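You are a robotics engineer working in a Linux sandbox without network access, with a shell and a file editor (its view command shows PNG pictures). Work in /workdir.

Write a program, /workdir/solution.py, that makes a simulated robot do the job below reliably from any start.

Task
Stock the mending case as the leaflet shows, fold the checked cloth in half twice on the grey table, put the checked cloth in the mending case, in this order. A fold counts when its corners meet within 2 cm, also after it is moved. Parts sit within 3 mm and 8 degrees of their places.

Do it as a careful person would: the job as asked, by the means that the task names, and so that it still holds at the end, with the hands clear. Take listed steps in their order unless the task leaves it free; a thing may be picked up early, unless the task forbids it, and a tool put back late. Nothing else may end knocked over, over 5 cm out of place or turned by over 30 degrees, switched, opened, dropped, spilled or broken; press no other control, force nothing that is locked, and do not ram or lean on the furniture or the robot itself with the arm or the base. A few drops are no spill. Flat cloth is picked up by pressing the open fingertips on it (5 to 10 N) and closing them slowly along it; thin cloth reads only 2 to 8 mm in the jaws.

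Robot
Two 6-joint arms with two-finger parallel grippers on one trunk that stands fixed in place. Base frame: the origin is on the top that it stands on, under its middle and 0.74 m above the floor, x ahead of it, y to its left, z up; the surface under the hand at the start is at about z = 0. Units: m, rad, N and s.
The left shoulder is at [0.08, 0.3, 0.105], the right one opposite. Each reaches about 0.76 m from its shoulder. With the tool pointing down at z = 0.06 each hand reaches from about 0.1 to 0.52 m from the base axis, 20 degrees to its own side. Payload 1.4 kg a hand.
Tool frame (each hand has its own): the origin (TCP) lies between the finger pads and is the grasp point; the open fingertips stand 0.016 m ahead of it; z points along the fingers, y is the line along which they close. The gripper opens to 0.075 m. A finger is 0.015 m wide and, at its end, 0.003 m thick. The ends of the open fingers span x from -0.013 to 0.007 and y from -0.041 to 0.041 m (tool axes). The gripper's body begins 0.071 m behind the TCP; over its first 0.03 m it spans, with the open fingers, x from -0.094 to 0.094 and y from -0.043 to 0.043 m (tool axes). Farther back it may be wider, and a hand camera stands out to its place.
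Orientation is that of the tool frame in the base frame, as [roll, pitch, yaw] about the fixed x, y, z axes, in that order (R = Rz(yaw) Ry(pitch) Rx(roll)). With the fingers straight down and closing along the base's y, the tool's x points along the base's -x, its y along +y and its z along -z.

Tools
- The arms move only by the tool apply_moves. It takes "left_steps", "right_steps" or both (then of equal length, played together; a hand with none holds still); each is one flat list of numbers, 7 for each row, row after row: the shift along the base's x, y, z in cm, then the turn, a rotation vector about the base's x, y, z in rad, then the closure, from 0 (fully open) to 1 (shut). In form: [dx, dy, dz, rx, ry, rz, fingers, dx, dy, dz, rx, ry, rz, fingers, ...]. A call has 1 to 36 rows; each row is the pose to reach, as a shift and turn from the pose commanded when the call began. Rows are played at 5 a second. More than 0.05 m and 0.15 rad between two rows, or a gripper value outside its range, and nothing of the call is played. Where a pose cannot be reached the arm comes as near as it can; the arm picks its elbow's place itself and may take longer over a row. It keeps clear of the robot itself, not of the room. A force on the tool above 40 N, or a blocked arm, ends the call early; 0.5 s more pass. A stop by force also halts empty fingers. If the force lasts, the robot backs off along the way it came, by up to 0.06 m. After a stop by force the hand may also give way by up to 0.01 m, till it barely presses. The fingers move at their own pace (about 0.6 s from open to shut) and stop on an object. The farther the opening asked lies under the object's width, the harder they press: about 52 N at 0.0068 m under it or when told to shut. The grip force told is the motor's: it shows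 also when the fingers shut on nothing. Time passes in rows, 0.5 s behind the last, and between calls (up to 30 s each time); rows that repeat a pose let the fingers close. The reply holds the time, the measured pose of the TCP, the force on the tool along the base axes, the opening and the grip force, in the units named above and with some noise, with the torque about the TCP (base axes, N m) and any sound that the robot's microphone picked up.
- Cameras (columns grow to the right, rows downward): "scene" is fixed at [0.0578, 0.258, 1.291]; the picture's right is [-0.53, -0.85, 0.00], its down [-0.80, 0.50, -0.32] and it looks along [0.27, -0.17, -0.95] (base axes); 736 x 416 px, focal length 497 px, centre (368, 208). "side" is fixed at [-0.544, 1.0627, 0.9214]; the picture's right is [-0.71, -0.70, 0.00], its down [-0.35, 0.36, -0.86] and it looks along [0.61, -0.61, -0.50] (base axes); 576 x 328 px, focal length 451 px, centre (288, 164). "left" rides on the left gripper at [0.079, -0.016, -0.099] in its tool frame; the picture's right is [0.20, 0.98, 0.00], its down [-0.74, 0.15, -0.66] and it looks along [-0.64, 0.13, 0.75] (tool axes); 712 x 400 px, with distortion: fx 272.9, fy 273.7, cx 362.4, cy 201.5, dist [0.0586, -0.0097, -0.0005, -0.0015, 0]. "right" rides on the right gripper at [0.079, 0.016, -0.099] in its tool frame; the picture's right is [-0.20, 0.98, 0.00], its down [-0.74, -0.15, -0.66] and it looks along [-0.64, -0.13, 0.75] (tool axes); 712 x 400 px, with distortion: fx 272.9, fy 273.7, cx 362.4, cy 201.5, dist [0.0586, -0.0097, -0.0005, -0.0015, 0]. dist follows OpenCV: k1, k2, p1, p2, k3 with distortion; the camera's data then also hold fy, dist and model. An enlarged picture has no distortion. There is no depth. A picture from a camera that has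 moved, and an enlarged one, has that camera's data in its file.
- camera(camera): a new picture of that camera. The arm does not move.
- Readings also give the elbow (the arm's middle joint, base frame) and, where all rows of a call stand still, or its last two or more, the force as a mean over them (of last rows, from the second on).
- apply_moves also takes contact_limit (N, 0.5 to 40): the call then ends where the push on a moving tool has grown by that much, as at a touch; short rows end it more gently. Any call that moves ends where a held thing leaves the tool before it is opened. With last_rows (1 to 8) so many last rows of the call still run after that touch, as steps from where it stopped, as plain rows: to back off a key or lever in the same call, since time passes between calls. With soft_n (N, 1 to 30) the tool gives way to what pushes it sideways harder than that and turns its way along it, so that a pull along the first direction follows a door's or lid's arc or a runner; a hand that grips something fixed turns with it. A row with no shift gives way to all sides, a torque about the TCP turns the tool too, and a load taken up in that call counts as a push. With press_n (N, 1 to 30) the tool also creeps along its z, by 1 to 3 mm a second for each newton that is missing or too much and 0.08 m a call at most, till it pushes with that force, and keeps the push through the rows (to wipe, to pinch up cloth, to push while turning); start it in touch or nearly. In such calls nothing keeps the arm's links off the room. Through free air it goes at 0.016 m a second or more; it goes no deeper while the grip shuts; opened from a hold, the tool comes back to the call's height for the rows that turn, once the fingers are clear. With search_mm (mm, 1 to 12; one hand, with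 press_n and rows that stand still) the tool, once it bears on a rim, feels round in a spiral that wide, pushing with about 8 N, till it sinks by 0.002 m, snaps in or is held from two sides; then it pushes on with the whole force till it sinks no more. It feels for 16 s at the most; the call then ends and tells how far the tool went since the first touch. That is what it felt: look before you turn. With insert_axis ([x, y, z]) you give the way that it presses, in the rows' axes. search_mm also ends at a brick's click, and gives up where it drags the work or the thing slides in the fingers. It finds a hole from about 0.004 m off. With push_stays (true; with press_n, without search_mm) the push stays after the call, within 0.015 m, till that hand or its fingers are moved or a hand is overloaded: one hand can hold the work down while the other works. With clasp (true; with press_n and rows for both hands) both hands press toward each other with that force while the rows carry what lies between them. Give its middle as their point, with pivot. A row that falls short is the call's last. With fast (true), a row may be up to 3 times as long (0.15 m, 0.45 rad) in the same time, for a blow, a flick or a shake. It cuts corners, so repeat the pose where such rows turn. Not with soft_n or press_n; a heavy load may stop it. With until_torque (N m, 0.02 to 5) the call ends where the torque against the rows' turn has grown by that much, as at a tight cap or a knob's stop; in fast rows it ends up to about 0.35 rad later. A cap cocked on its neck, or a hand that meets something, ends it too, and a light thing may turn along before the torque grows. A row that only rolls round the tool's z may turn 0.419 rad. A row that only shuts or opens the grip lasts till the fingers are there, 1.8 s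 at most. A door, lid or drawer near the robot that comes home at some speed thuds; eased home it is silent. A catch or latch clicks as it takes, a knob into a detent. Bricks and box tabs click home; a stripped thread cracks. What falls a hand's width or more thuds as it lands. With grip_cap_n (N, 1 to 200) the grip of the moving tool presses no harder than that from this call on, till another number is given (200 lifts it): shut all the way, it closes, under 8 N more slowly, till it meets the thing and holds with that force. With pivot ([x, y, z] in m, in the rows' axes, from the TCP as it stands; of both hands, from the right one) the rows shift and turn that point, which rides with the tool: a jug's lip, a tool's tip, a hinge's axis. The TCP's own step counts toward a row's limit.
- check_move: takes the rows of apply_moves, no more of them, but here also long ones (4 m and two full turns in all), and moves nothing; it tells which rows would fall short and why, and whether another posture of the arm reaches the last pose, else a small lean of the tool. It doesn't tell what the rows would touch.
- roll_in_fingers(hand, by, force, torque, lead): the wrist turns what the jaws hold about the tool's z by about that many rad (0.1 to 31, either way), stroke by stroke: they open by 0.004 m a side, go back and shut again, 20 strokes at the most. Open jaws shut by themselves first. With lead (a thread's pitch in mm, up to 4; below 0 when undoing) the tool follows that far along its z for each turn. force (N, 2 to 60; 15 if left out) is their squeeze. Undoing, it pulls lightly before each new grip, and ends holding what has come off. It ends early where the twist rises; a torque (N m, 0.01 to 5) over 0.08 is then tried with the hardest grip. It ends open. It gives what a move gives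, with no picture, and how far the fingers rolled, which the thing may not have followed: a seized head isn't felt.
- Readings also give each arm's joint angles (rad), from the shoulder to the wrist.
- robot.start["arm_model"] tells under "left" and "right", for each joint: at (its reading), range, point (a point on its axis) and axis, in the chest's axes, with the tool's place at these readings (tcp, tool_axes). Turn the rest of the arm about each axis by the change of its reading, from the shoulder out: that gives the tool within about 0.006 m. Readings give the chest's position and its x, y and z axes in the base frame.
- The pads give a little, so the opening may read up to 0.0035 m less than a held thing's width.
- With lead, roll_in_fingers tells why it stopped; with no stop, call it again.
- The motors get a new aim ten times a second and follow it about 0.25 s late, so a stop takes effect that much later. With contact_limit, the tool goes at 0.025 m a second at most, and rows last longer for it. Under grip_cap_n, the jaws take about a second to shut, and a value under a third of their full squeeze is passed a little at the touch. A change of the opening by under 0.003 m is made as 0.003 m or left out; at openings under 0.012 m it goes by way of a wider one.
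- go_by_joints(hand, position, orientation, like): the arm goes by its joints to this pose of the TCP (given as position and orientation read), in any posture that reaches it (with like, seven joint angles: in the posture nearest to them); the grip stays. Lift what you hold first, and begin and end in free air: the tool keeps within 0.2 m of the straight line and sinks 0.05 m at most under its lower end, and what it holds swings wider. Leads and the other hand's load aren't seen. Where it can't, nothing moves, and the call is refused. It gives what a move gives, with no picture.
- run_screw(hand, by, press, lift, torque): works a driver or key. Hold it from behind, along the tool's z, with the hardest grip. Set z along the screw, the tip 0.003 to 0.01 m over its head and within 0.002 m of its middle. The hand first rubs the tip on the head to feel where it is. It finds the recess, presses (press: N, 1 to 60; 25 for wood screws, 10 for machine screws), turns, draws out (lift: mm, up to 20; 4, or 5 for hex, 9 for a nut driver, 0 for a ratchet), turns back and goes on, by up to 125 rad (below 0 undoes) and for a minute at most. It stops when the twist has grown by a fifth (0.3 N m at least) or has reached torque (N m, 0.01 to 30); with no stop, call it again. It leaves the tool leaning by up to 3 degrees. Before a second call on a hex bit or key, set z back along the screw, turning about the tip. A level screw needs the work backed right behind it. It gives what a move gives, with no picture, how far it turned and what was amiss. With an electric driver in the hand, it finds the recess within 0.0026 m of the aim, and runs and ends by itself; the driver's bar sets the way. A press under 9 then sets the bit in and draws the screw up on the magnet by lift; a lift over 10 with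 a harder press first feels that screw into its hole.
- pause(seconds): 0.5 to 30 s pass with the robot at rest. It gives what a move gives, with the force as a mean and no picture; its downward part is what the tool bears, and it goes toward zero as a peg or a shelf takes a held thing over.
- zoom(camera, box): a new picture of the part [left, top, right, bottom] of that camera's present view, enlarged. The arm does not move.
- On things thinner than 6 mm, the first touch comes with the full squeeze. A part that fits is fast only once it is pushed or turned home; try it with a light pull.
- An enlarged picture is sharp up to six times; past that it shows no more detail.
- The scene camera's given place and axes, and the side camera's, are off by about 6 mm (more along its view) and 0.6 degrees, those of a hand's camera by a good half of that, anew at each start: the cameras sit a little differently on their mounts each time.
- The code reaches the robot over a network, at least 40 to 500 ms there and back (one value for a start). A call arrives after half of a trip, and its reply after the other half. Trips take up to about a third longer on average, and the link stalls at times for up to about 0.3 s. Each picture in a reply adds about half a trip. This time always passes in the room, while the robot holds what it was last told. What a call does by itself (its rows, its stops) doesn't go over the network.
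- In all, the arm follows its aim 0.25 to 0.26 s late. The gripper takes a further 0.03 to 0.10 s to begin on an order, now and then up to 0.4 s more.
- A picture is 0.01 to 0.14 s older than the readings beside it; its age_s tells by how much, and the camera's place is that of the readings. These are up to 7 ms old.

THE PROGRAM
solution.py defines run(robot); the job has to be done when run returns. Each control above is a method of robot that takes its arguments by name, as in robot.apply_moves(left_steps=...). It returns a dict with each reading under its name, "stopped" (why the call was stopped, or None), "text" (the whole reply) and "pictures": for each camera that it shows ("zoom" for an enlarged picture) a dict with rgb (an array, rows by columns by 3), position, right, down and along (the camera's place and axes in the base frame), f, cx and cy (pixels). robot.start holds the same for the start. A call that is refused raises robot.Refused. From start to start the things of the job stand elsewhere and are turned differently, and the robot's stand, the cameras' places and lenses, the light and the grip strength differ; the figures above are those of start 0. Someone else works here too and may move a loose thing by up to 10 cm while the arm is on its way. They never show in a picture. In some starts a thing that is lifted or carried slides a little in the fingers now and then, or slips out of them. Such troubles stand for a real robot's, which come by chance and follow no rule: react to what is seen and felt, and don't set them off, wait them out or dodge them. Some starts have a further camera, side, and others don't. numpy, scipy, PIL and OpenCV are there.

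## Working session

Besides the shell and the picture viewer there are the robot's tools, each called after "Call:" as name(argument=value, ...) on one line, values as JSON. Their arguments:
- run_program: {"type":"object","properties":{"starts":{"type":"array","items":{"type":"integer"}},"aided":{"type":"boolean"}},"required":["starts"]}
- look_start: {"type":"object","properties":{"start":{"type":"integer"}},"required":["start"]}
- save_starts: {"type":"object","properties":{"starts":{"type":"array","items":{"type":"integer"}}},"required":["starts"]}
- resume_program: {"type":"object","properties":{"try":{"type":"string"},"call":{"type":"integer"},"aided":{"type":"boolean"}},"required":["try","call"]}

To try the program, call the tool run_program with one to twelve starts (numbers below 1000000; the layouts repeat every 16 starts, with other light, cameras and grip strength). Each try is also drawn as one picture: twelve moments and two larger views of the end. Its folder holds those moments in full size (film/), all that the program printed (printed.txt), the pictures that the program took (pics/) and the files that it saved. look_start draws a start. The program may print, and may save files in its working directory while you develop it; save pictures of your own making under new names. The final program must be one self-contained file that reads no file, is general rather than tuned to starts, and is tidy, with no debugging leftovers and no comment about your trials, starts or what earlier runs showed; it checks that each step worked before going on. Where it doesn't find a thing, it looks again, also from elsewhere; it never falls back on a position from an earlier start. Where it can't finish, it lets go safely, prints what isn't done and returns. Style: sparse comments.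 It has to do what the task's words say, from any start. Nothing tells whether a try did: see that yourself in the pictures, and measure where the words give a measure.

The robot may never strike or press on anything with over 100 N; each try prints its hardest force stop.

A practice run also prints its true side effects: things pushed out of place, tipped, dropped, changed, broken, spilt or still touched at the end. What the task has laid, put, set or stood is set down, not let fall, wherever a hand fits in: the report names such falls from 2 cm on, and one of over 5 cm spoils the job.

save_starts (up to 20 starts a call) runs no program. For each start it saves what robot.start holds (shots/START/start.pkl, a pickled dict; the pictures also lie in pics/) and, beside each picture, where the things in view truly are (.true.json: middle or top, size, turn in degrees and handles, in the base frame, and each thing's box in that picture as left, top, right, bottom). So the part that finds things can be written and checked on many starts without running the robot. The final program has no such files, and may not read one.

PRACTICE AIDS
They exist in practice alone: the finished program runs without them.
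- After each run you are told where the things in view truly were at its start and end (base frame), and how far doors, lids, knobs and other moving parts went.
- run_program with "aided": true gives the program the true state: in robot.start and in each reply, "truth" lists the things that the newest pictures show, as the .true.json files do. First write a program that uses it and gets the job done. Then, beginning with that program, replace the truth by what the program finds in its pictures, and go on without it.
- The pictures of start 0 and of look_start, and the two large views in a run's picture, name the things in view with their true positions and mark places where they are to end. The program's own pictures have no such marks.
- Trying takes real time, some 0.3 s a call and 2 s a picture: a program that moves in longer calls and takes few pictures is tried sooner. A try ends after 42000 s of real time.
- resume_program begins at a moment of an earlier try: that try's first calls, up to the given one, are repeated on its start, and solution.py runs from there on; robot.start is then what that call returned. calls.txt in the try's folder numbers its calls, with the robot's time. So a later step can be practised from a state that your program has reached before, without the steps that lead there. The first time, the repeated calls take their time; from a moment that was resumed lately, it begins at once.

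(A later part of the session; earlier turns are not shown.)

View /workdir/v/a.png

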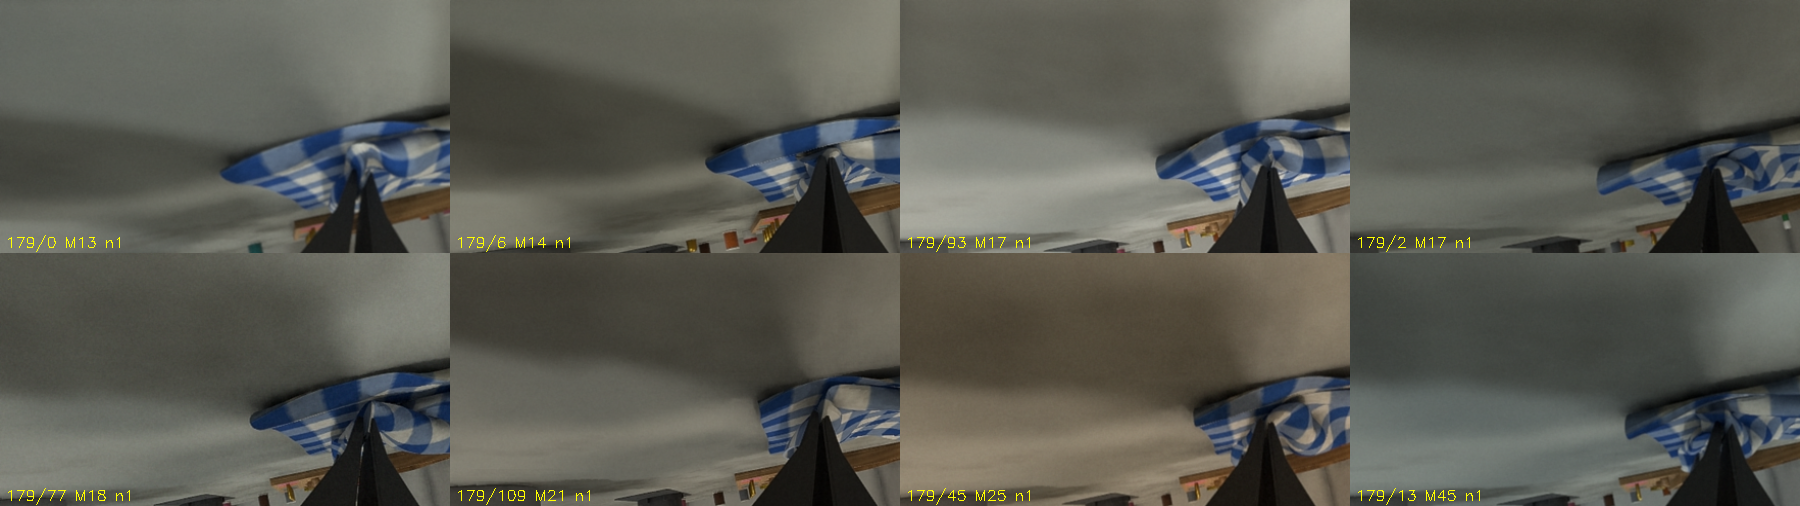

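```bash
cd /workdir && grep -n "^class Arm" -A112 src/5_robot.py | cut -d- -f2- | head -135; grep -n "def settle" -A22 src/5_robot.py; cat t110.py
```

```text
60:class Arm:
    """One arm. Poses are true ones; only aim, the commanded pose, is in the motors' terms."""

    def __init__(self, rig, side):
        self.rig, self.room, self.side, self.root = rig, rig.room, side, ROOTS[side]
        self.camera = Camera(rig, side)
        self.take_reading()
        self.aim = self.read_pose
        self.mount = self.given_mount = inverse(self.aim) @ self.camera.frame
        self.offsets = np.zeros(6)
        self.opening = OPEN
        self.held, self.halted = None, False
        self.mirror = np.array([1, 1 if side == 'right' else -1, 1, 1])

    def read(self, key):
        return np.array(self.rig.reading[f'{self.side}_{key}'], float)

    def take_reading(self):
        self.read_pose = pose(self.read('position'), Rotation.from_euler('xyz', self.read('orientation')).as_matrix())

    def read_joints(self):
        return backward(ROOTS[self.side], self.read_pose)

    def true_joints(self, read_pose):
        joints = backward(ROOTS[self.side], read_pose) + self.offsets
        return joints + sag(joints)

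    @property
    def joints(self):
        return self.true_joints(self.read_pose)

    @property
    def tool(self):
        return forward(self.root, self.joints)

    @property
    def goal(self):
        return forward(self.root, self.true_joints(self.aim))

    @property
    def gap(self):
        return float(self.read('finger_gap'))

    @property
    def other(self):
        return self.rig.left if self is self.rig.right else self.rig.right

    def outward(self, point):
        return unit(flat(point - place(self.root)))

    def reaches(self, tools, margin=.015):
        return in_range(backward(self.root, tools) - self.offsets, margin)

    def aim_for(self, tools):
        joints = backward(self.root, np.array(tools))
        return forward(ROOTS[self.side], joints - sag(joints - sag(joints)) - self.offsets)

    def look(self, points=None, arms=()):
        """A view from the hand camera with the hand, the mast and the given arms masked out."""
        fingers = [[[x, side * (self.gap / 2 + y), z] for x, z in FINGER for y in (0, finger_thickness(z))]
                   for side in (1, -1)]
        body = grid([-.098, 0], [-.06, .06], [-.064, -.09])
        screens = [apply(inverse(self.mount), corners) for corners in (*fingers, body)]
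        frame = self.tool @ self.mount
        view, given = self.camera.take(frame, screens + outlines(frame, arms), points)
        self.read_pose = given @ inverse(self.given_mount)
        view.frame = self.tool @ self.mount
        keep(view, self.camera)  #D
        return view

    def bulk(self, joints):
        """Centres and radii of a few large balls that hold the whole arm."""
        sets = (*LINK_BALLS, BULK)
        centres = [apply(frame, balls[:, :3]) for frame, balls in zip(links(self.root, joints), sets)]
        return np.concatenate(centres, -2), np.vstack(sets)[:, 3]

    def apart(self, joints, other_joints):
        (mine, radii), (theirs, _) = self.bulk(joints), self.other.bulk(other_joints)
        return (norm(mine[..., None, :] - theirs[..., None, :, :]) - radii - radii[:, None]).min((-1, -2))

    def clearance(self, tools, gap=None, held=None, without=None, alone=False):
        """The least room round the arm at each tool pose; -1 where it is out of reach."""
        joints = backward(self.root, np.array(tools))
        reached = in_range(joints - self.offsets)
        room = np.full(len(joints), -1.)
        if not reached.any():
            return room
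        frames = links(self.root, joints[reached])
        hand = np.vstack([finger_balls(max(self.gap, self.opening) if gap is None else gap),
                          HAND_BALLS * self.mirror])
        if held is not None:
            hand = np.vstack([hand, held.balls()])
        sets = (*LINK_BALLS, hand)
        points = np.concatenate([apply(frame, balls[:, :3]) for frame, balls in zip(frames, sets)], 1)
        around = np.minimum(self.room.distance(points, without), points[..., 2] + .004) - np.vstack(sets)[:, 3]
        near = [around.min(1), self_clearance(self.side, joints[reached], hand),
                self_clearance(self.side, joints[reached] - self.offsets, hand) - .002]
        if not alone:
            near.append(self.apart(joints[reached], self.other.joints))
        room[reached] = np.min(near, 0)
        return room

    def sweep(self, stops):
        """Closely spaced tool poses on a way through the stops along which the joints turn evenly."""
        way = [stops[:1]]
        for start, end in zip(stops, stops[1:]):
            first, last = backward(self.root, np.array([start, end]))
            count = int((abs(last - first) * [.4, .4, .4, .3, .2, .13]).sum() / .012) + 2
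            tools = forward(self.root, np.linspace(first, last, count))
            tools[:, 2, 3] = np.maximum(tools[:, 2, 3], np.linspace(start[2, 3], end[2, 3], count))
            way.append(tools[1:])
        return np.concatenate(way)

229:    def settle(self, end, step=.015):
230-        way = line(self.goal, end, step)
231-        self.quiver(way + [end] * 8, np.r_[np.zeros(len(way)), np.linspace(1.9, .5, 8)])
232-
233-    def pressing(self, tool, force, push=0 * Z):
234-        """The pose to command so that the soft joints press the fingertips down with this force, and push them aside."""
235-        joints = backward(self.root, tool)
236-        levers = (tip(forward(self.root, joints + 1e-4 * np.eye(6))) - tip(tool)) / 1e-4
237-        return forward(self.root, joints + levers @ (push - force * Z) / STIFFNESS)
238-
239-    def leaning(self, tools):
240-        """The poses, smoothly leant outward about the fingertips where they are out of reach."""
241-        leans, rows = np.arange(0, 1.2, .03), np.arange(len(tools))
242-        axes = np.cross(self.outward(tip(np.array(tools))), Z)
243-        needed = np.array([leans[self.reaches(swung(tool, np.outer(leans, axis)), .04).argmax()]
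244-                           for tool, axis in zip(tools, axes)])
245-        needed = (needed - .05 * abs(rows[:, None] - rows)).max(1)
246-        return [swung(tool, lean * axis) for tool, lean, axis in zip(tools, needed, axes)]
247-
248-    def set_opening(self, opening, rows=2, **options):
249-        start = min(self.gap, OPEN) if self.opening < self.gap - .002 else self.opening
250-        openings = np.r_[np.linspace(start, opening, rows + 1)[1:], opening, opening]
251-        return self.follow([self.goal] * len(openings), openings, **options)
import f18,re,sys,numpy as np
R=[]
for d in f18.load(sys.argv[1]):
    N=d['N']; p=N['pressed'][0]; e=re.findall(r'corner r see_corners 0:(\S+?),(\S+?),',d['text'])
    if not e: continue
    u=(p[0]-p[1])[:2]; u/=np.linalg.norm(u); Q=np.array([u,[-u[1],u[0]]]); a=Q@(p[0]-p[5])[:2]; e=Q@np.array(e[0],float)
    R.append((*a,*e,p[5][2],*d['fold'][0][:2],*d['fold'][1][:2],len(d['gap'])>1))
R=np.array(R,float); np.set_printoptions(precision=2,suppress=True,linewidth=200)
print('c0x c0y ex ey tz F0x F0y F3x F3y L'); print(R.mean(0),R.std(0),sep='\n'); print(np.corrcoef(R.T)[:5])
```

```bash
cd /workdir && cat >> t110.py <<'E'
for s in (1,-1):
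    x=R[:,:2]+s*R[:,2:4]; print(s,x.mean(0),x.std(0),np.corrcoef(np.c_[x,R[:,4:]].T)[:2])
E
python3 t110.py '17[2-9]'; sed -n 1,60p src/dev_hooks.py | grep -n -A14 "def dev_now\|def dev_corner"; sed -n 215,228p src/5_robot.py
```

```text
c0x c0y ex ey tz F0x F0y F3x F3y L
[ 11.79 -29.97   1.38  -0.62   2.17   0.18   2.67  -6.7   -1.67   0.07]
[2.16 3.23 1.68 2.98 1.14 8.32 6.95 9.14 4.83 0.25]
[[ 1.    0.57  0.82  0.45 -0.69 -0.41  0.4  -0.47  0.31 -0.4 ]
 [ 0.57  1.    0.51  0.93 -0.51 -0.39  0.43 -0.35  0.28 -0.25]
 [ 0.82  0.51  1.    0.5  -0.63 -0.34  0.31 -0.3   0.3  -0.42]
 [ 0.45  0.93  0.5   1.   -0.42 -0.35  0.38 -0.25  0.24 -0.21]
 [-0.69 -0.51 -0.63 -0.42  1.    0.4  -0.34  0.34 -0.25  0.37]]
1 [ 13.17 -30.59] [3.68 6.1 ] [[ 1.    0.54 -0.69 -0.4   0.38 -0.41  0.32 -0.43]
 [ 0.54  1.   -0.47 -0.38  0.41 -0.3   0.26 -0.23]]
-1 [ 10.41 -29.35] [1.24 1.2 ] [[ 1.    0.5  -0.35 -0.26  0.27 -0.42  0.14 -0.13]
 [ 0.5   1.   -0.32 -0.19  0.21 -0.31  0.16 -0.16]]
    def glide(self, end, step=.015, **options):
        return self.follow(line(self.goal, end, step) + [end], **options)

    def withdraw(self, distance=.055):
        """Draw the hand back along its fingers, or lift it where that is out of reach."""
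        end = backed(self.goal, distance)
        free = self.reaches(end, 0) and self.rig.allows({self: [end]})
        self.glide(end if free else self.raised(self.goal, distance), .01)

    def quiver(self, tools, strengths):
        """Follow the poses with a small shake of all joints, which cancels their friction."""
        shake = np.outer(strengths * (-1) ** np.arange(len(tools)), QUIVER)
        self.follow([*forward(self.root, backward(self.root, np.array(tools)) + shake), tools[-1], tools[-1]])
```

```bash
cd /workdir && cat > t112.py <<'E'
import f18,re,sys,numpy as np
from scipy.optimize import least_squares
R=[];Y=[];G=[]
for d in f18.load(sys.argv[1]):
    N=d['N']; p=N['pressed'][0]; e=re.findall(r'corner r see_corners 0:(\S+?),(\S+?),',d['text']); w=re.findall(r'NOTE width (\S+)',d['text'])
    if not e or not w or len(d['gap'])>1: continue
    u=(p[0]-p[1])[:2]; u/=np.linalg.norm(u); Q=np.array([u,[-u[1],u[0]]]); a=Q@(p[0]-p[5])[:2]; e=Q@np.array(e[0],float)
    roll=[float(x) for x in re.findall(r'NOTE roll \S+ (\S+)',d['text'])]
    R.append((*(a-e),p[5][2],p[4][2],*map(float,d['gap'][0]),float(w[0]),sum(roll),*(Q@(p[3]-p[0])[:2]),*(Q@(p[2]-p[1])[:2]))); Y.append((*d['fold'][0],*d['fold'][1])); G.append(d['name'][:3])
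R=np.array(R);Y=np.array(Y); np.set_printoptions(precision=2,suppress=True,linewidth=200)
names='exx exy tzr tzl gl gr width roll d03x d03y d12x d12y'.split()
print(len(R)); print(R.mean(0),R.std(0),sep='\n'); print(np.median(Y,0),Y.std(0))
from scipy.stats import spearmanr
C=spearmanr(R,Y)[0][:len(names),len(names):]
for n,c in zip(names,C): print('%6s'%n,c)
E
python3 t112.py '17[2-9]'
```

```text
55
[ 10.45 -29.3    2.05   1.25   2.86   2.67 152.49   1.92 -12.63  -0.47  -5.09   3.74]
[1.22 1.16 1.05 1.34 0.85 0.38 4.82 6.94 2.54 3.67 2.22 4.78]
[ 0.   2.  10.5 -5.5 -1.5  8. ] [8.42 6.12 2.18 8.78 3.95 3.21]
   exx [-0.23  0.33 -0.14 -0.4   0.25 -0.01]
   exy [-0.18  0.2  -0.01 -0.26  0.19  0.05]
   tzr [ 0.31 -0.26  0.01  0.14 -0.28  0.09]
   tzl [-0.01  0.11  0.11 -0.02  0.29 -0.15]
    gl [-0.13 -0.01 -0.05 -0.23  0.11 -0.23]
    gr [-0.32  0.58 -0.19 -0.09  0.1  -0.15]
 width [ 0.01  0.13 -0.08 -0.38  0.19 -0.26]
  roll [-0.5   0.02 -0.26 -0.23  0.01 -0.22]
  d03x [-0.14  0.38 -0.01 -0.24  0.48 -0.05]
  d03y [ 0.26  0.01 -0.03 -0.07  0.38 -0.09]
  d12x [-0.12  0.42 -0.08 -0.23  0.4   0.04]
  d12y [-0.13 -0.04  0.16  0.07  0.04 -0.08]
```

```bash
cd /workdir && cat bx.py; grep -n -A16 "^def ready" src/dev_hooks.py; grep -n -A8 "^def save_state" src/dev_hooks.py; ls rigs shots runs/177_start503
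```

```text
"""bx.py main.py... : build with start ids and saved calibrations"""
import sys,glob,pickle,subprocess,base64,zlib
ids={}
for f in glob.glob('shots/*/start.pkl'):
    p=pickle.load(open(f,'rb'))['pictures']['scene']; ids[round(p['f']+1000*p['position'][0]+777*p['position'][2],2)]=int(f.split('/')[1])
rigs={int(f.split('/')[1][:-4]):base64.b64encode(zlib.compress(open(f,'rb').read())) for f in glob.glob('rigs/*.pkl')}
open('x/_ids.py','w').write(f'''import base64,zlib
IDS={ids!r}
RIGS={rigs!r}
def start_id(robot):
    p=robot.start['pictures']['scene']; return IDS.get(round(p['f']+1000*p['position'][0]+777*p['position'][2],2))
def ready(robot):
    n=start_id(robot)
    if n in RIGS:
        rig=load_state(zlib.decompress(base64.b64decode(RIGS[n]))); rig.robot=robot; rig.reading=robot.start
        for a in rig.arms: a.take_reading(); a.aim=a.read_pose; a.opening=OPEN; a.retake_aim()
    else:
        rig=Rig(robot); learn_room(rig); save_state(rig,rig,'rig')
    return n,rig
''')
subprocess.run(['python3','build.py','x/_ids.py']+sys.argv[1:])
30:def save_state(obj, rig, tag):
31-    robot, rig.robot = rig.robot, None
32-    def plain(o, memo={}):
33-        return o
34-    class P(pickle.Pickler):
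35-        def persistent_id(self, o):
36-            return o.__name__ if isinstance(o, type) and globals().get(o.__name__) is o and o.__module__ == Rig.__module__ else None
37-    with open(f'state_{tag}.pkl', 'wb') as f: P(f).dump(obj)
38-    rig.robot = robot; dev('STATE', tag)
rigs:
0.pkl
109.pkl
125.pkl
13.pkl
141.pkl
157.pkl
173.pkl
189.pkl
2.pkl
29.pkl
45.pkl
6.pkl
61.pkl
77.pkl
9.pkl
93.pkl

runs/177_start503:
calls.txt
film
film.png
log.txt
pics
printed.txt
solution.py
state_brow.pkl
state_fold1.pkl
state_fold2.pkl
state_grey.pkl
state_need.pkl
state_oran.pkl
state_pin.pkl
state_pink.pkl
state_ready1.pkl
state_ready2.pkl
state_slid.pkl
state_stocked.pkl
state_tape.pkl
state_teal.pkl
state_thim.pkl
views.pkl

shots:
0
1
10
109
11
12
125
13
14
141
15
157
16
17
173
18
189
19
2
20
205
21
22
221
23
237
24
25
253
26
27
28
29
3
30
31
32
322
324
33
34
35
4
400
401
402
403
404
405
406
407
408
409
410
411
412
413
414
415
416
417
418
419
420
421
422
423
424
425
426
427
428
429
430
431
432
433
434
435
436
437
438
439
440
441
442
443
444
445
446
447
448
449
45
450
451
452
453
454
455
456
457
458
459
460
461
462
463
464
465
466
467
468
469
470
471
472
473
474
475
476
477
478
479
480
481
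482
483
484
485
486
487
488
489
490
491
492
493
494
495
496
497
5
6
61
7
77
8
9
93
```

```bash
cd /workdir && cat > e.py <<'E'
from ed import *
f='7_cloth.py'
sub(f,'"""The raised first fold looks nearer than it is, so its corner is put at the known width."""','"""The raised first fold looks nearer to the other corner than it is."""')
sub(f,"self.corners[left] + (CLOTH / 2 - width) * self.inward(right)","self.corners[left] + (np.clip(width + .0165, .1645, .175) - width) * self.inward(right)")
sub(f,"self.arrange(self.beside + [.285, .125, 0], -PI / 2)","self.arrange(self.beside + [min(.285, .23 - .7 * self.beside[1]), .125, 0], -PI / 2)")
sub(f,"self.tool(arm, -.016, height)","self.tool(arm, self.FARTHEST, height)")
sub(f,"FORCE, LEAD, PUSH = 9, 0, 0","FORCE, LEAD, PUSH, FARTHEST = 9, 0, 0, -.016")
sub(f,"FORCE, LEAD, PUSH = 14, .005, 2","FORCE, LEAD, PUSH, FARTHEST = 14, .005, 2, 0")
E
python3 e.py && cat > x/var.py <<'E'
VAR={n:dict(look=1,stow=1) for n in range(500)}
E
python3 bx.py x/var.py x/c20.py && python3 -u mock.py 6 | grep -v TIGHT | tail -5 | cut -c1-200
```

```text
2699 lines
203 438s  TROUBLE the folded cloth is not where it was seen [('persist', 2529), ('stow', 2502), ('draw_in', 2473), ('pinch_peak', 2434)]
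214 455s  TROUBLE the folded cloth is not where it was seen [('persist', 2529), ('stow', 2502), ('draw_in', 2473), ('pinch_peak', 2434)]
225 472s  TROUBLE the folded cloth is not where it was seen [('persist', 2529), ('stow', 2502), ('draw_in', 2473), ('pinch_peak', 2434)]
236 489s  TROUBLE the folded cloth is not where it was seen [('persist', 2529), ('stow', 2502), ('draw_in', 2473), ('pinch_peak', 2434)]
238 489s  CRASH Trouble('the folded cloth is not where it was seen') [('run', 2698), ('persist', 2534), ('persist', 2529), ('stow', 2502), ('draw_in', 2473), ('pinch_peak', 2434)]
```

Call:
run_program(starts=[400,405,406,412,414,415,408,410,409,403,404,401], aided=true)

```text
start 400: the program ran to its end; ended at 675 s after 388 calls; force stops 0; side effects: none; picture: runs/180_start400/film.png
truly, at the start (base frame, m): cotton spool middle [0.608, -0.289, 0.017], turned -85.0 degrees; cotton spool middle [0.57, -0.341, 0.017], turned -99.0 degrees; cotton spool middle [0.171, -0.197, 0.017], turned 55.0 degrees; cotton spool middle [0.337, -0.315, 0.017], turned 88.0 degrees; cotton spool middle [0.617, -0.213, 0.017], turned -111.0 degrees; pin pot middle [0.293, -0.381, 0.013], turned 149.0 degrees; thimble middle [0.333, -0.47, 0.011], turned -112.0 degrees; needle tube middle [0.398, -0.299, 0.031], turned 33.0 degrees; tape measure middle [0.475, -0.467, 0.008], turned -158.0 degrees; checked cloth middle [0.386, 0.232, 0.001], its own corners [[0.227, 0.417, 0.002], [0.205, 0.084, 0.001], [0.536, 0.055, 0.001], [0.559, 0.388, 0.001]], 100% lying open; grey table top [0.348, 0.08, 0.0], turned -90.0 degrees; mending case top [0.441, -0.142, 0.005], turned -90.0 degrees; mending case middle [0.398, -0.142, 0.017], turned -90.0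 degrees; mending kit leaflet middle [0.647, 0.203, 0.143], turned -90.0 degrees
truly, at the end (base frame, m): cotton spool middle [0.608, -0.289, 0.017], turned -85.0 degrees; cotton spool middle [0.57, -0.341, 0.017], turned -99.0 degrees; cotton spool middle [0.171, -0.197, 0.017], turned 55.0 degrees; cotton spool middle [0.337, -0.315, 0.017], turned 88.0 degrees; cotton spool middle [0.617, -0.213, 0.017], turned -111.0 degrees; pin pot middle [0.293, -0.381, 0.013], turned 149.0 degrees; thimble middle [0.333, -0.47, 0.011], turned -112.0 degrees; needle tube middle [0.398, -0.299, 0.031], turned 33.0 degrees; tape measure middle [0.475, -0.467, 0.008], turned -158.0 degrees; checked cloth middle [0.457, -0.156, 0.009], its own corners [[0.379, -0.088, 0.017], [0.369, -0.084, 0.006], [0.37, -0.078, 0.007], [0.378, -0.078, 0.016]], 27% lying open; grey table top [0.348, 0.08, 0.0], turned -90.0 degrees; mending case top [0.441, -0.142, 0.005], turned -90.0 degrees; mending case middle [0.398, -0.142, 0.017], turned -90.0 degrees

start 405: the program ran to its end; ended at 741 s after 507 calls; force stops 0; side effects: none; picture: runs/180_start405/film.png
truly, at the start (base frame, m): cotton spool middle [0.391, -0.34, 0.017], turned 119.0 degrees; cotton spool middle [0.42, -0.41, 0.017], turned 96.0 degrees; cotton spool middle [0.271, -0.38, 0.017], turned 52.0 degrees; cotton spool middle [0.318, -0.478, 0.017], turned -21.0 degrees; cotton spool middle [0.153, -0.262, 0.017], turned 86.0 degrees; pin pot middle [0.335, -0.321, 0.013], turned 126.0 degrees; thimble middle [0.583, -0.333, 0.011], turned 71.0 degrees; needle tube middle [0.445, -0.316, 0.031], turned 153.0 degrees; tape measure middle [0.223, -0.44, 0.008], turned 131.0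 degrees; checked cloth middle [0.365, 0.21, 0.001], its own corners [[0.146, 0.317, 0.002], [0.257, 0.003, 0.001], [0.572, 0.107, 0.001], [0.461, 0.422, 0.001]], 100% lying open; mending case top [0.441, -0.142, 0.005], turned -90.0 degrees; mending case middle [0.398, -0.142, 0.017], turned -90.0 degrees; mending kit leaflet middle [0.662, 0.301, 0.143], turned -94.0 degrees
truly, at the end (base frame, m): cotton spool middle [0.391, -0.34, 0.017], turned 119.0 degrees; cotton spool middle [0.42, -0.41, 0.017], turned 96.0 degrees; cotton spool middle [0.271, -0.38, 0.017], turned 52.0 degrees; cotton spool middle [0.318, -0.478, 0.017], turned -21.0 degrees; cotton spool middle [0.153, -0.262, 0.017], turned 86.0 degrees; pin pot middle [0.335, -0.321, 0.013], turned 126.0 degrees; thimble middle [0.583, -0.333, 0.011], turned 71.0 degrees; needle tube middle [0.445, -0.316, 0.031], turned 153.0 degrees; tape measure middle [0.223, -0.44, 0.008], turned 131.0 degrees; checked cloth middle [0.454, -0.163, 0.01], its own corners [[0.375, -0.092, 0.018], [0.369, -0.088, 0.006], [0.375, -0.08, 0.008], [0.375, -0.087, 0.018]], 27% lying open; grey table top [0.348, 0.08, 0.0], turned -90.0 degrees; mending case top [0.441, -0.142, 0.005], turned -90.0 degrees; mending case middle [0.398, -0.142, 0.017], turned -90.0 degrees

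start 406: the program ran to its end; ended at 713 s after 420 calls; force stops 0; side effects: none; picture: runs/180_start406/film.png
truly, at the start (base frame, m): cotton spool middle [0.381, -0.362, 0.017], turned -148.0 degrees; cotton spool middle [0.199, -0.219, 0.017], turned 176.0 degrees; cotton spool middle [0.358, -0.48, 0.017], turned -150.0 degrees; cotton spool middle [0.137, -0.377, 0.017], turned 28.0 degrees; cotton spool middle [0.444, -0.449, 0.017], turned 179.0 degrees; pin pot middle [0.237, -0.303, 0.013], turned 19.0 degrees; thimble middle [0.129, -0.243, 0.011], turned -41.0 degrees; needle tube middle [0.496, -0.3, 0.031], turned -67.0 degrees; tape measure middle [0.555, -0.318, 0.008], turned -37.0 degrees; checked cloth middle [0.4, 0.235, 0.001], its own corners [[0.222, 0.401, 0.002], [0.237, 0.067, 0.001], [0.569, 0.076, 0.001], [0.554, 0.409, 0.001]], 100% lying open; grey table top [0.348, 0.08, 0.0], turned -90.0 degrees; mending case top [0.441, -0.142, 0.005], turned -90.0 degrees; mending case middle [0.398, -0.142, 0.017], turned -90.0 degrees; mending kit leaflet middle [0.666, 0.253, 0.143], turned -89.0 degrees
truly, at the end (base frame, m): cotton spool middle [0.381, -0.362, 0.017], turned -148.0 degrees; cotton spool middle [0.199, -0.219, 0.017], turned 176.0 degrees; cotton spool middle [0.358, -0.48, 0.017], turned -150.0 degrees; cotton spool middle [0.137, -0.377, 0.017], turned 28.0 degrees; cotton spool middle [0.444, -0.449, 0.017], turned 179.0 degrees; pin pot middle [0.237, -0.303, 0.013], turned 19.0 degrees; thimble middle [0.129, -0.243, 0.011], turned -41.0 degrees; needle tube middle [0.496, -0.3, 0.031], turned -67.0 degrees; tape measure middle [0.555, -0.318, 0.008], turned -37.0 degrees; checked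 cloth middle [0.456, -0.152, 0.01], its own corners [[0.375, -0.078, 0.017], [0.375, -0.075, 0.006], [0.38, -0.07, 0.007], [0.381, -0.074, 0.014]], 27% lying open; grey table top [0.348, 0.08, 0.0], turned -90.0 degrees; mending case top [0.441, -0.142, 0.005], turned -90.0 degrees; mending case middle [0.398, -0.142, 0.017], turned -90.0 degrees; mending kit leaflet middle [0.666, 0.253, 0.143], turned -89.0 degrees

start 412: the program ran to its end; ended at 695 s after 413 calls; force stops 0; side effects: none; picture: runs/180_start412/film.png
truly, at the start (base frame, m): cotton spool middle [0.262, -0.296, 0.017], turned -46.0 degrees; cotton spool middle [0.373, -0.397, 0.017], turned -142.0 degrees; cotton spool middle [0.131, -0.433, 0.017], turned -128.0 degrees; cotton spool middle [0.579, -0.356, 0.017], turned -25.0 degrees; cotton spool middle [0.436, -0.303, 0.017], turned 135.0 degrees; pin pot middle [0.485, -0.388, 0.013], turned 57.0 degrees; thimble middle [0.306, -0.489, 0.011], turned -143.0 degrees; needle tube middle [0.636, -0.378, 0.031], turned 104.0 degrees; tape measure middle [0.141, -0.214, 0.008], turned 153.0 degrees; checked cloth middle [0.353, 0.18, 0.001], its own corners [[0.157, 0.325, 0.002], [0.21, -0.005, 0.001], [0.539, 0.041, 0.001], [0.487, 0.37, 0.001]], 100% lying open; grey table top [0.348, 0.08, 0.0], turned -90.0 degrees; mending case top [0.441, -0.142, 0.005], turned -90.0 degrees; mending case middle [0.398, -0.142, 0.017], turned -90.0 degrees; mending kit leaflet middle [0.664, 0.196, 0.143], turned -93.0 degrees
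truly, at the end (base frame, m): cotton spool middle [0.262, -0.296, 0.017], turned -46.0 degrees; cotton spool middle [0.373, -0.397, 0.017], turned -142.0 degrees; cotton spool middle [0.131, -0.433, 0.017], turned -128.0 degrees; cotton spool middle [0.579, -0.356, 0.017], turned -25.0 degrees; cotton spool middle [0.436, -0.303, 0.017], turned 135.0 degrees; pin pot middle [0.485, -0.388, 0.013], turned 57.0 degrees; thimble middle [0.306, -0.489, 0.011], turned -143.0 degrees; needle tube middle [0.636, -0.378, 0.031], turned 104.0 degrees; tape measure middle [0.141, -0.214, 0.008], turned 153.0 degrees; checked cloth middle [0.439, -0.161, 0.01], its own corners [[0.354, -0.098, 0.019], [0.349, -0.096, 0.006], [0.35, -0.09, 0.006], [0.352, -0.093, 0.018]], 27% lying open; grey table top [0.348, 0.08, 0.0], turned -90.0 degrees; mending case top [0.441, -0.142, 0.005], turned -90.0 degrees; mending case middle [0.398, -0.142, 0.017], turned -90.0 degrees; mending kit leaflet middle [0.664, 0.196, 0.143], turned -93.0 degrees

start 414: the program ran to its end; ended at 697 s after 438 calls; force stops 0; side effects: none; picture: runs/180_start414/film.png
truly, at the start (base frame, m): cotton spool middle [0.465, -0.314, 0.017], turned 29.0 degrees; cotton spool middle [0.592, -0.308, 0.017], turned -33.0 degrees; cotton spool middle [0.27, -0.454, 0.017], turned 60.0 degrees; cotton spool middle [0.146, -0.342, 0.017], turned 137.0 degrees; cotton spool middle [0.273, -0.372, 0.017], turned 65.0 degrees; pin pot middle [0.342, -0.43, 0.013], turned 57.0 degrees; thimble middle [0.162, -0.124, 0.011], turned 9.0 degrees; needle tube middle [0.473, -0.396, 0.031], turned -18.0 degrees; tape measure middle [0.331, -0.327, 0.008], turned -177.0 degrees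; checked cloth middle [0.369, 0.211, 0.001], its own corners [[0.194, 0.38, 0.002], [0.203, 0.046, 0.001], [0.536, 0.049, 0.001], [0.526, 0.383, 0.001]], 100% lying open; grey table top [0.348, 0.08, 0.0], turned -90.0 degrees; mending case top [0.441, -0.142, 0.005], turned -90.0 degrees; mending case middle [0.398, -0.142, 0.017], turned -90.0 degrees; mending kit leaflet middle [0.674, 0.284, 0.143], turned -91.0 degrees
truly, at the end (base frame, m): cotton spool middle [0.465, -0.314, 0.017], turned 29.0 degrees; cotton spool middle [0.592, -0.308, 0.017], turned -33.0 degrees; cotton spool middle [0.27, -0.454, 0.017], turned 60.0 degrees; cotton spool middle [0.146, -0.342, 0.017], turned 137.0 degrees; cotton spool middle [0.273, -0.372, 0.017], turned 65.0 degrees; pin pot middle [0.342, -0.43, 0.013], turned 57.0 degrees; thimble middle [0.162, -0.124, 0.011], turned 9.0 degrees; needle tube middle [0.473, -0.396, 0.031], turned -18.0 degrees; tape measure middle [0.331, -0.327, 0.008], turned -177.0 degrees; checked cloth middle [0.456, -0.158, 0.01], its own corners [[0.378, -0.086, 0.018], [0.373, -0.085, 0.006], [0.378, -0.074, 0.006], [0.377, -0.077, 0.017]], 28% lying open; grey table top [0.348, 0.08, 0.0], turned -90.0 degrees; mending case top [0.441, -0.142, 0.005], turned -90.0 degrees; mending case middle [0.398, -0.142, 0.017], turned -90.0 degrees

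start 415: the program ran to its end; ended at 813 s after 448 calls; force stops 0; side effects: none; picture: runs/180_start415/film.png
truly, at the start (base frame, m): cotton spool middle [0.34, -0.462, 0.017], turned 42.0 degrees; cotton spool middle [0.438, -0.356, 0.017], turned 110.0 degrees; cotton spool middle [0.577, -0.315, 0.017], turned -36.0 degrees; cotton spool middle [0.215, -0.371, 0.017], turned 172.0 degrees; cotton spool middle [0.581, -0.475, 0.017], turned 101.0 degrees; pin pot middle [0.191, -0.281, 0.013], turned -2.0 degrees; thimble middle [0.186, -0.18, 0.011], turned -105.0 degrees; tape measure middle [0.149, -0.461, 0.008], turned -81.0 degrees; checked cloth middle [0.335, 0.195, 0.001], its own corners [[0.136, 0.335, 0.002], [0.197, 0.007, 0.001], [0.525, 0.061, 0.001], [0.464, 0.389, 0.001]], 100% lying open; grey table top [0.348, 0.08, 0.0], turned -90.0 degrees; mending case top [0.441, -0.142, 0.005], turned -90.0 degrees; mending case middle [0.398, -0.142, 0.017], turned -90.0 degrees; mending kit leaflet middle [0.659, 0.2, 0.143], turned -88.0 degrees
truly, at the end (base frame, m): cotton spool middle [0.34, -0.462, 0.017], turned 42.0 degrees; cotton spool middle [0.438, -0.356, 0.017], turned 110.0 degrees; cotton spool middle [0.577, -0.315, 0.017], turned -36.0 degrees; cotton spool middle [0.215, -0.371, 0.017], turned 172.0 degrees; cotton spool middle [0.581, -0.475, 0.017], turned 101.0 degrees; pin pot middle [0.191, -0.281, 0.013], turned -2.0 degrees; thimble middle [0.186, -0.18, 0.011], turned -105.0 degrees; needle tube middle [0.269, -0.467, 0.031], turned -115.0 degrees; tape measure middle [0.149, -0.461, 0.008], turned -81.0 degrees; checked cloth middle [0.444, -0.148, 0.01], its own corners [[0.376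, -0.068, 0.017], [0.365, -0.065, 0.006], [0.372, -0.063, 0.007], [0.377, -0.063, 0.014]], 26% lying open; grey table top [0.348, 0.08, 0.0], turned -90.0 degrees; mending case top [0.441, -0.142, 0.005], turned -90.0 degrees; mending case middle [0.398, -0.142, 0.017], turned -90.0 degrees

start 408: the program ran to its end; ended at 733 s after 430 calls; force stops 0; side effects: none; picture: runs/180_start408/film.png
truly, at the start (base frame, m): cotton spool middle [0.224, -0.436, 0.017], turned 161.0 degrees; cotton spool middle [0.141, -0.548, 0.017], turned 29.0 degrees; cotton spool middle [0.245, -0.538, 0.017], turned 99.0 degrees; cotton spool middle [0.599, -0.375, 0.017], turned 159.0 degrees; cotton spool middle [0.349, -0.529, 0.017], turned -36.0 degrees; pin pot middle [0.399, -0.422, 0.013], turned 82.0 degrees; thimble middle [0.494, -0.403, 0.011], turned -43.0 degrees; needle tube middle [0.197, -0.478, 0.031], turned 24.0 degrees; tape measure middle [0.031, -0.447, 0.008], turned 172.0 degrees; checked cloth middle [0.335, 0.129, 0.001], its own corners [[0.145, 0.28, 0.002], [0.186, -0.051, 0.001], [0.516, -0.016, 0.001], [0.475, 0.315, 0.001]], 100% lying open; grey table top [0.298, -0.02, 0.0], turned -90.0 degrees; mending case top [0.391, -0.242, 0.005], turned -90.0 degrees; mending kit leaflet middle [0.611, 0.156, 0.143], turned -86.0 degrees; mending case middle [0.348, -0.242, 0.017], turned -90.0 degrees
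truly, at the end (base frame, m): cotton spool middle [0.224, -0.436, 0.017], turned 161.0 degrees; cotton spool middle [0.141, -0.548, 0.017], turned 29.0 degrees; cotton spool middle [0.245, -0.538, 0.017], turned 99.0 degrees; cotton spool middle [0.599, -0.375, 0.017], turned 159.0 degrees; cotton spool middle [0.349, -0.529, 0.017], turned -36.0 degrees; pin pot middle [0.399, -0.422, 0.013], turned 82.0 degrees; thimble middle [0.494, -0.403, 0.011], turned -43.0 degrees; needle tube middle [0.197, -0.478, 0.031], turned 24.0 degrees; tape measure middle [0.031, -0.447, 0.008], turned 172.0 degrees; checked cloth middle [0.416, -0.264, 0.01], its own corners [[0.339, -0.189, 0.02], [0.335, -0.188, 0.006], [0.337, -0.179, 0.007], [0.339, -0.184, 0.018]], 27% lying open; grey table top [0.298, -0.02, 0.0], turned -90.0 degrees; mending case top [0.391, -0.242, 0.005], turned -90.0 degrees; mending kit leaflet middle [0.611, 0.156, 0.143], turned -86.0 degrees

start 410: the program ran to its end; ended at 613 s after 425 calls; force stops 0; side effects: none; picture: runs/180_start410/film.png
truly, at the start (base frame, m): cotton spool middle [0.123, -0.439, 0.017], turned -124.0 degrees; cotton spool middle [0.41, -0.429, 0.017], turned -116.0 degrees; cotton spool middle [0.235, -0.405, 0.017], turned 1.0 degrees; cotton spool middle [0.623, -0.323, 0.017], turned -165.0 degrees; cotton spool middle [0.309, -0.442, 0.017], turned -82.0 degrees; pin pot middle [0.337, -0.519, 0.013], turned -90.0 degrees; thimble middle [0.503, -0.441, 0.011], turned 87.0 degrees; needle tube middle [0.338, -0.589, 0.031], turned 54.0 degrees; tape measure middle [0.554, -0.508, 0.008], turned -115.0 degrees; checked cloth middle [0.332, 0.099, 0.001], its own corners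 [[0.164, 0.275, 0.002], [0.159, -0.059, 0.001], [0.492, -0.07, 0.001], [0.496, 0.264, 0.001]], 100% lying open; grey table top [0.348, -0.02, 0.0], turned -90.0 degrees; mending case top [0.441, -0.242, 0.005], turned -90.0 degrees; mending kit leaflet middle [0.666, 0.09, 0.143], turned -88.0 degrees; mending case middle [0.398, -0.242, 0.017], turned -90.0 degrees
truly, at the end (base frame, m): cotton spool middle [0.123, -0.439, 0.017], turned -124.0 degrees; cotton spool middle [0.41, -0.429, 0.017], turned -116.0 degrees; cotton spool middle [0.235, -0.405, 0.017], turned 1.0 degrees; cotton spool middle [0.623, -0.323, 0.017], turned -165.0 degrees; cotton spool middle [0.309, -0.442, 0.017], turned -82.0 degrees; pin pot middle [0.337, -0.519, 0.013], turned -90.0 degrees; thimble middle [0.503, -0.441, 0.011], turned 87.0 degrees; needle tube middle [0.338, -0.589, 0.031], turned 54.0 degrees; tape measure middle [0.554, -0.508, 0.008], turned -115.0 degrees; checked cloth middle [0.446, -0.247, 0.01], its own corners [[0.373, -0.161, 0.018], [0.364, -0.178, 0.007], [0.374, -0.169, 0.006], [0.384, -0.159, 0.016]], 25% lying open; grey table top [0.348, -0.02, 0.0], turned -90.0 degrees; mending case top [0.441, -0.242, 0.005], turned -90.0 degrees; mending case middle [0.398, -0.242, 0.017], turned -90.0 degrees; mending kit leaflet middle [0.666, 0.09, 0.143], turned -88.0 degrees

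start 409: the program ran to its end; ended at 500 s after 344 calls; force stops 0; side effects: none; picture: runs/180_start409/film.png
truly, at the start (base frame, m): cotton spool middle [0.367, -0.557, 0.017], turned -92.0 degrees; cotton spool middle [0.422, -0.606, 0.017], turned 103.0 degrees; cotton spool middle [0.454, -0.67, 0.017], turned 170.0 degrees; cotton spool middle [0.14, -0.508, 0.017], turned 2.0 degrees; cotton spool middle [0.188, -0.489, 0.017], turned 12.0 degrees; pin pot middle [0.661, -0.443, 0.013], turned 84.0 degrees; thimble middle [0.395, -0.515, 0.011], turned 91.0 degrees; needle tube middle [0.45, -0.559, 0.031], turned -173.0 degrees; tape measure middle [0.298, -0.525, 0.008], turned -175.0 degrees; checked cloth middle [0.336, 0.042, 0.001], its own corners [[0.105, 0.118, 0.002], [0.256, -0.179, 0.001], [0.555, -0.034, 0.001], [0.404, 0.264, 0.001]], 100% lying open; grey table top [0.348, -0.12, 0.0], turned -90.0 degrees; mending case top [0.441, -0.342, 0.005], turned -90.0 degrees; mending kit leaflet middle [0.66, 0.069, 0.143], turned -92.0 degrees; mending case middle [0.398, -0.342, 0.017], turned -90.0 degrees
truly, at the end (base frame, m): cotton spool middle [0.367, -0.557, 0.017], turned -92.0 degrees; cotton spool middle [0.422, -0.606, 0.017], turned 103.0 degrees; cotton spool middle [0.454, -0.67, 0.017], turned 170.0 degrees; cotton spool middle [0.14, -0.508, 0.017], turned 2.0 degrees; cotton spool middle [0.188, -0.489, 0.017], turned 12.0 degrees; pin pot middle [0.661, -0.443, 0.013], turned 84.0 degrees; thimble middle [0.395, -0.515, 0.011], turned 91.0 degrees; needle tube middle [0.45, -0.559, 0.031], turned -173.0 degrees; tape measure middle [0.298, -0.525, 0.008], turned -175.0 degrees; checked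 cloth middle [0.452, -0.36, 0.01], its own corners [[0.371, -0.294, 0.02], [0.367, -0.291, 0.006], [0.366, -0.281, 0.008], [0.369, -0.286, 0.019]], 28% lying open; grey table top [0.348, -0.12, 0.0], turned -90.0 degrees; mending case top [0.441, -0.342, 0.005], turned -90.0 degrees; mending case middle [0.398, -0.342, 0.017], turned -90.0 degrees

start 403: the program ran to its end; ended at 497 s after 353 calls; force stops 0; side effects: none; picture: runs/180_start403/film.png
truly, at the start (base frame, m): cotton spool middle [0.429, -0.584, 0.017], turned 102.0 degrees; cotton spool middle [0.557, -0.492, 0.017], turned -61.0 degrees; cotton spool middle [0.473, -0.566, 0.017], turned -85.0 degrees; cotton spool middle [-0.007, -0.446, 0.017], turned 120.0 degrees; cotton spool middle [0.31, -0.71, 0.017], turned 102.0 degrees; pin pot middle [0.603, -0.441, 0.013], turned -161.0 degrees; thimble middle [0.214, -0.69, 0.011], turned 23.0 degrees; needle tube middle [0.584, -0.56, 0.031], turned -131.0 degrees; tape measure middle [0.243, -0.606, 0.008], turned 13.0 degrees; checked cloth middle [0.323, -0.017, 0.001], its own corners [[0.105, 0.092, 0.002], [0.213, -0.224, 0.001], [0.529, -0.122, 0.001], [0.421, 0.194, 0.001]], 100% lying open; grey table top [0.298, -0.17, 0.0], turned -90.0 degrees; mending case top [0.391, -0.392, 0.005], turned -90.0 degrees; mending kit leaflet middle [0.614, 0.011, 0.143], turned -91.0 degrees; mending case middle [0.348, -0.392, 0.017], turned -90.0 degrees
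truly, at the end (base frame, m): cotton spool middle [0.429, -0.584, 0.017], turned 102.0 degrees; cotton spool middle [0.557, -0.492, 0.017], turned -61.0 degrees; cotton spool middle [0.473, -0.566, 0.017], turned -85.0 degrees; cotton spool middle [-0.007, -0.446, 0.017], turned 120.0 degrees; cotton spool middle [0.31, -0.71, 0.017], turned 102.0 degrees; pin pot middle [0.603, -0.441, 0.013], turned -161.0 degrees; thimble middle [0.214, -0.69, 0.011], turned 23.0 degrees; needle tube middle [0.584, -0.56, 0.031], turned -131.0 degrees; tape measure middle [0.243, -0.606, 0.008], turned 13.0 degrees; checked cloth middle [0.407, -0.399, 0.01], its own corners [[0.336, -0.322, 0.021], [0.333, -0.317, 0.006], [0.332, -0.31, 0.008], [0.337, -0.315, 0.021]], 27% lying open; grey table top [0.298, -0.17, 0.0], turned -90.0 degrees; mending case top [0.391, -0.392, 0.005], turned -90.0 degrees; mending kit leaflet middle [0.614, 0.011, 0.143], turned -91.0 degrees; mending case middle [0.348, -0.392, 0.017], turned -90.0 degrees

start 404: the program ran to its end; ended at 574 s after 355 calls; force stops 0; side effects: none; picture: runs/180_start404/film.png
truly, at the start (base frame, m): cotton spool middle [0.238, -0.55, 0.017], turned -22.0 degrees; cotton spool middle [0.297, -0.564, 0.017], turned -26.0 degrees; cotton spool middle [0.179, -0.671, 0.017], turned -90.0 degrees; cotton spool middle [0.074, -0.525, 0.017], turned -172.0 degrees; cotton spool middle [0.421, -0.557, 0.017], turned 168.0 degrees; pin pot middle [0.36, -0.617, 0.013], turned -133.0 degrees; thimble middle [0.366, -0.712, 0.011], turned -142.0 degrees; needle tube middle [0.007, -0.447, 0.031], turned -57.0 degrees; tape measure middle [0.113, -0.59, 0.008], turned 7.0 degrees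; checked cloth middle [0.284, -0.082, 0.001], its own corners [[0.092, 0.068, 0.002], [0.136, -0.263, 0.001], [0.466, -0.226, 0.001], [0.423, 0.105, 0.001]], 100% lying open; grey table top [0.298, -0.17, 0.0], turned -90.0 degrees; mending case top [0.391, -0.392, 0.005], turned -90.0 degrees; mending case middle [0.348, -0.392, 0.017], turned -90.0 degrees; mending kit leaflet middle [0.611, -0.083, 0.143], turned -89.0 degrees
truly, at the end (base frame, m): cotton spool middle [0.238, -0.55, 0.017], turned -22.0 degrees; cotton spool middle [0.297, -0.564, 0.017], turned -26.0 degrees; cotton spool middle [0.179, -0.671, 0.017], turned -90.0 degrees; cotton spool middle [0.074, -0.525, 0.017], turned -172.0 degrees; cotton spool middle [0.421, -0.557, 0.017], turned 168.0 degrees; pin pot middle [0.36, -0.617, 0.013], turned -133.0 degrees; thimble middle [0.366, -0.712, 0.011], turned -142.0 degrees; needle tube middle [0.007, -0.447, 0.031], turned -57.0 degrees; tape measure middle [0.113, -0.59, 0.008], turned 7.0 degrees; checked cloth middle [0.393, -0.39, 0.012], its own corners [[0.321, -0.303, 0.012], [0.32, -0.311, 0.006], [0.323, -0.313, 0.008], [0.328, -0.299, 0.01]], 26% lying open; grey table top [0.298, -0.17, 0.0], turned -90.0 degrees; mending case top [0.391, -0.392, 0.005], turned -90.0 degrees; mending case middle [0.348, -0.392, 0.017], turned -90.0 degrees

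start 401: the program ran to its end; ended at 478 s after 344 calls; force stops 0; side effects: none; picture: runs/180_start401/film.png
truly, at the start (base frame, m): cotton spool middle [0.13, -0.549, 0.017], turned 121.0 degrees; cotton spool middle [0.202, -0.575, 0.017], turned -163.0 degrees; cotton spool middle [0.37, -0.457, 0.017], turned -91.0 degrees; cotton spool middle [0.022, -0.419, 0.017], turned 75.0 degrees; cotton spool middle [0.473, -0.537, 0.017], turned 107.0 degrees; pin pot middle [0.28, -0.479, 0.013], turned 41.0 degrees; thimble middle [0.557, -0.437, 0.011], turned 62.0 degrees; needle tube middle [0.431, -0.588, 0.031], turned 64.0 degrees; tape measure middle [0.617, -0.387, 0.008], turned 70.0 degrees; checked cloth middle [0.334, 0.078, 0.001], its own corners [[0.124, 0.201, 0.002], [0.21, -0.121, 0.001], [0.533, -0.041, 0.001], [0.446, 0.281, 0.001]], 100% lying open; grey table top [0.298, -0.07, 0.0], turned -90.0 degrees; mending case top [0.391, -0.292, 0.005], turned -90.0 degrees; mending case middle [0.348, -0.292, 0.017], turned -90.0 degrees; mending kit leaflet middle [0.614, 0.014, 0.143], turned -91.0 degrees
truly, at the end (base frame, m): cotton spool middle [0.13, -0.549, 0.017], turned 121.0 degrees; cotton spool middle [0.202, -0.575, 0.017], turned -163.0 degrees; cotton spool middle [0.37, -0.457, 0.017], turned -91.0 degrees; cotton spool middle [0.022, -0.419, 0.017], turned 75.0 degrees; cotton spool middle [0.473, -0.537, 0.017], turned 107.0 degrees; pin pot middle [0.28, -0.479, 0.013], turned 41.0 degrees; thimble middle [0.557, -0.437, 0.011], turned 62.0 degrees; needle tube middle [0.431, -0.588, 0.031], turned 64.0 degrees; tape measure middle [0.617, -0.387, 0.008], turned 70.0 degrees; checked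 cloth middle [0.411, -0.292, 0.01], its own corners [[0.341, -0.216, 0.02], [0.341, -0.206, 0.006], [0.344, -0.198, 0.008], [0.343, -0.205, 0.02]], 28% lying open; grey table top [0.298, -0.07, 0.0], turned -90.0 degrees; mending case top [0.391, -0.292, 0.005], turned -90.0 degrees
```

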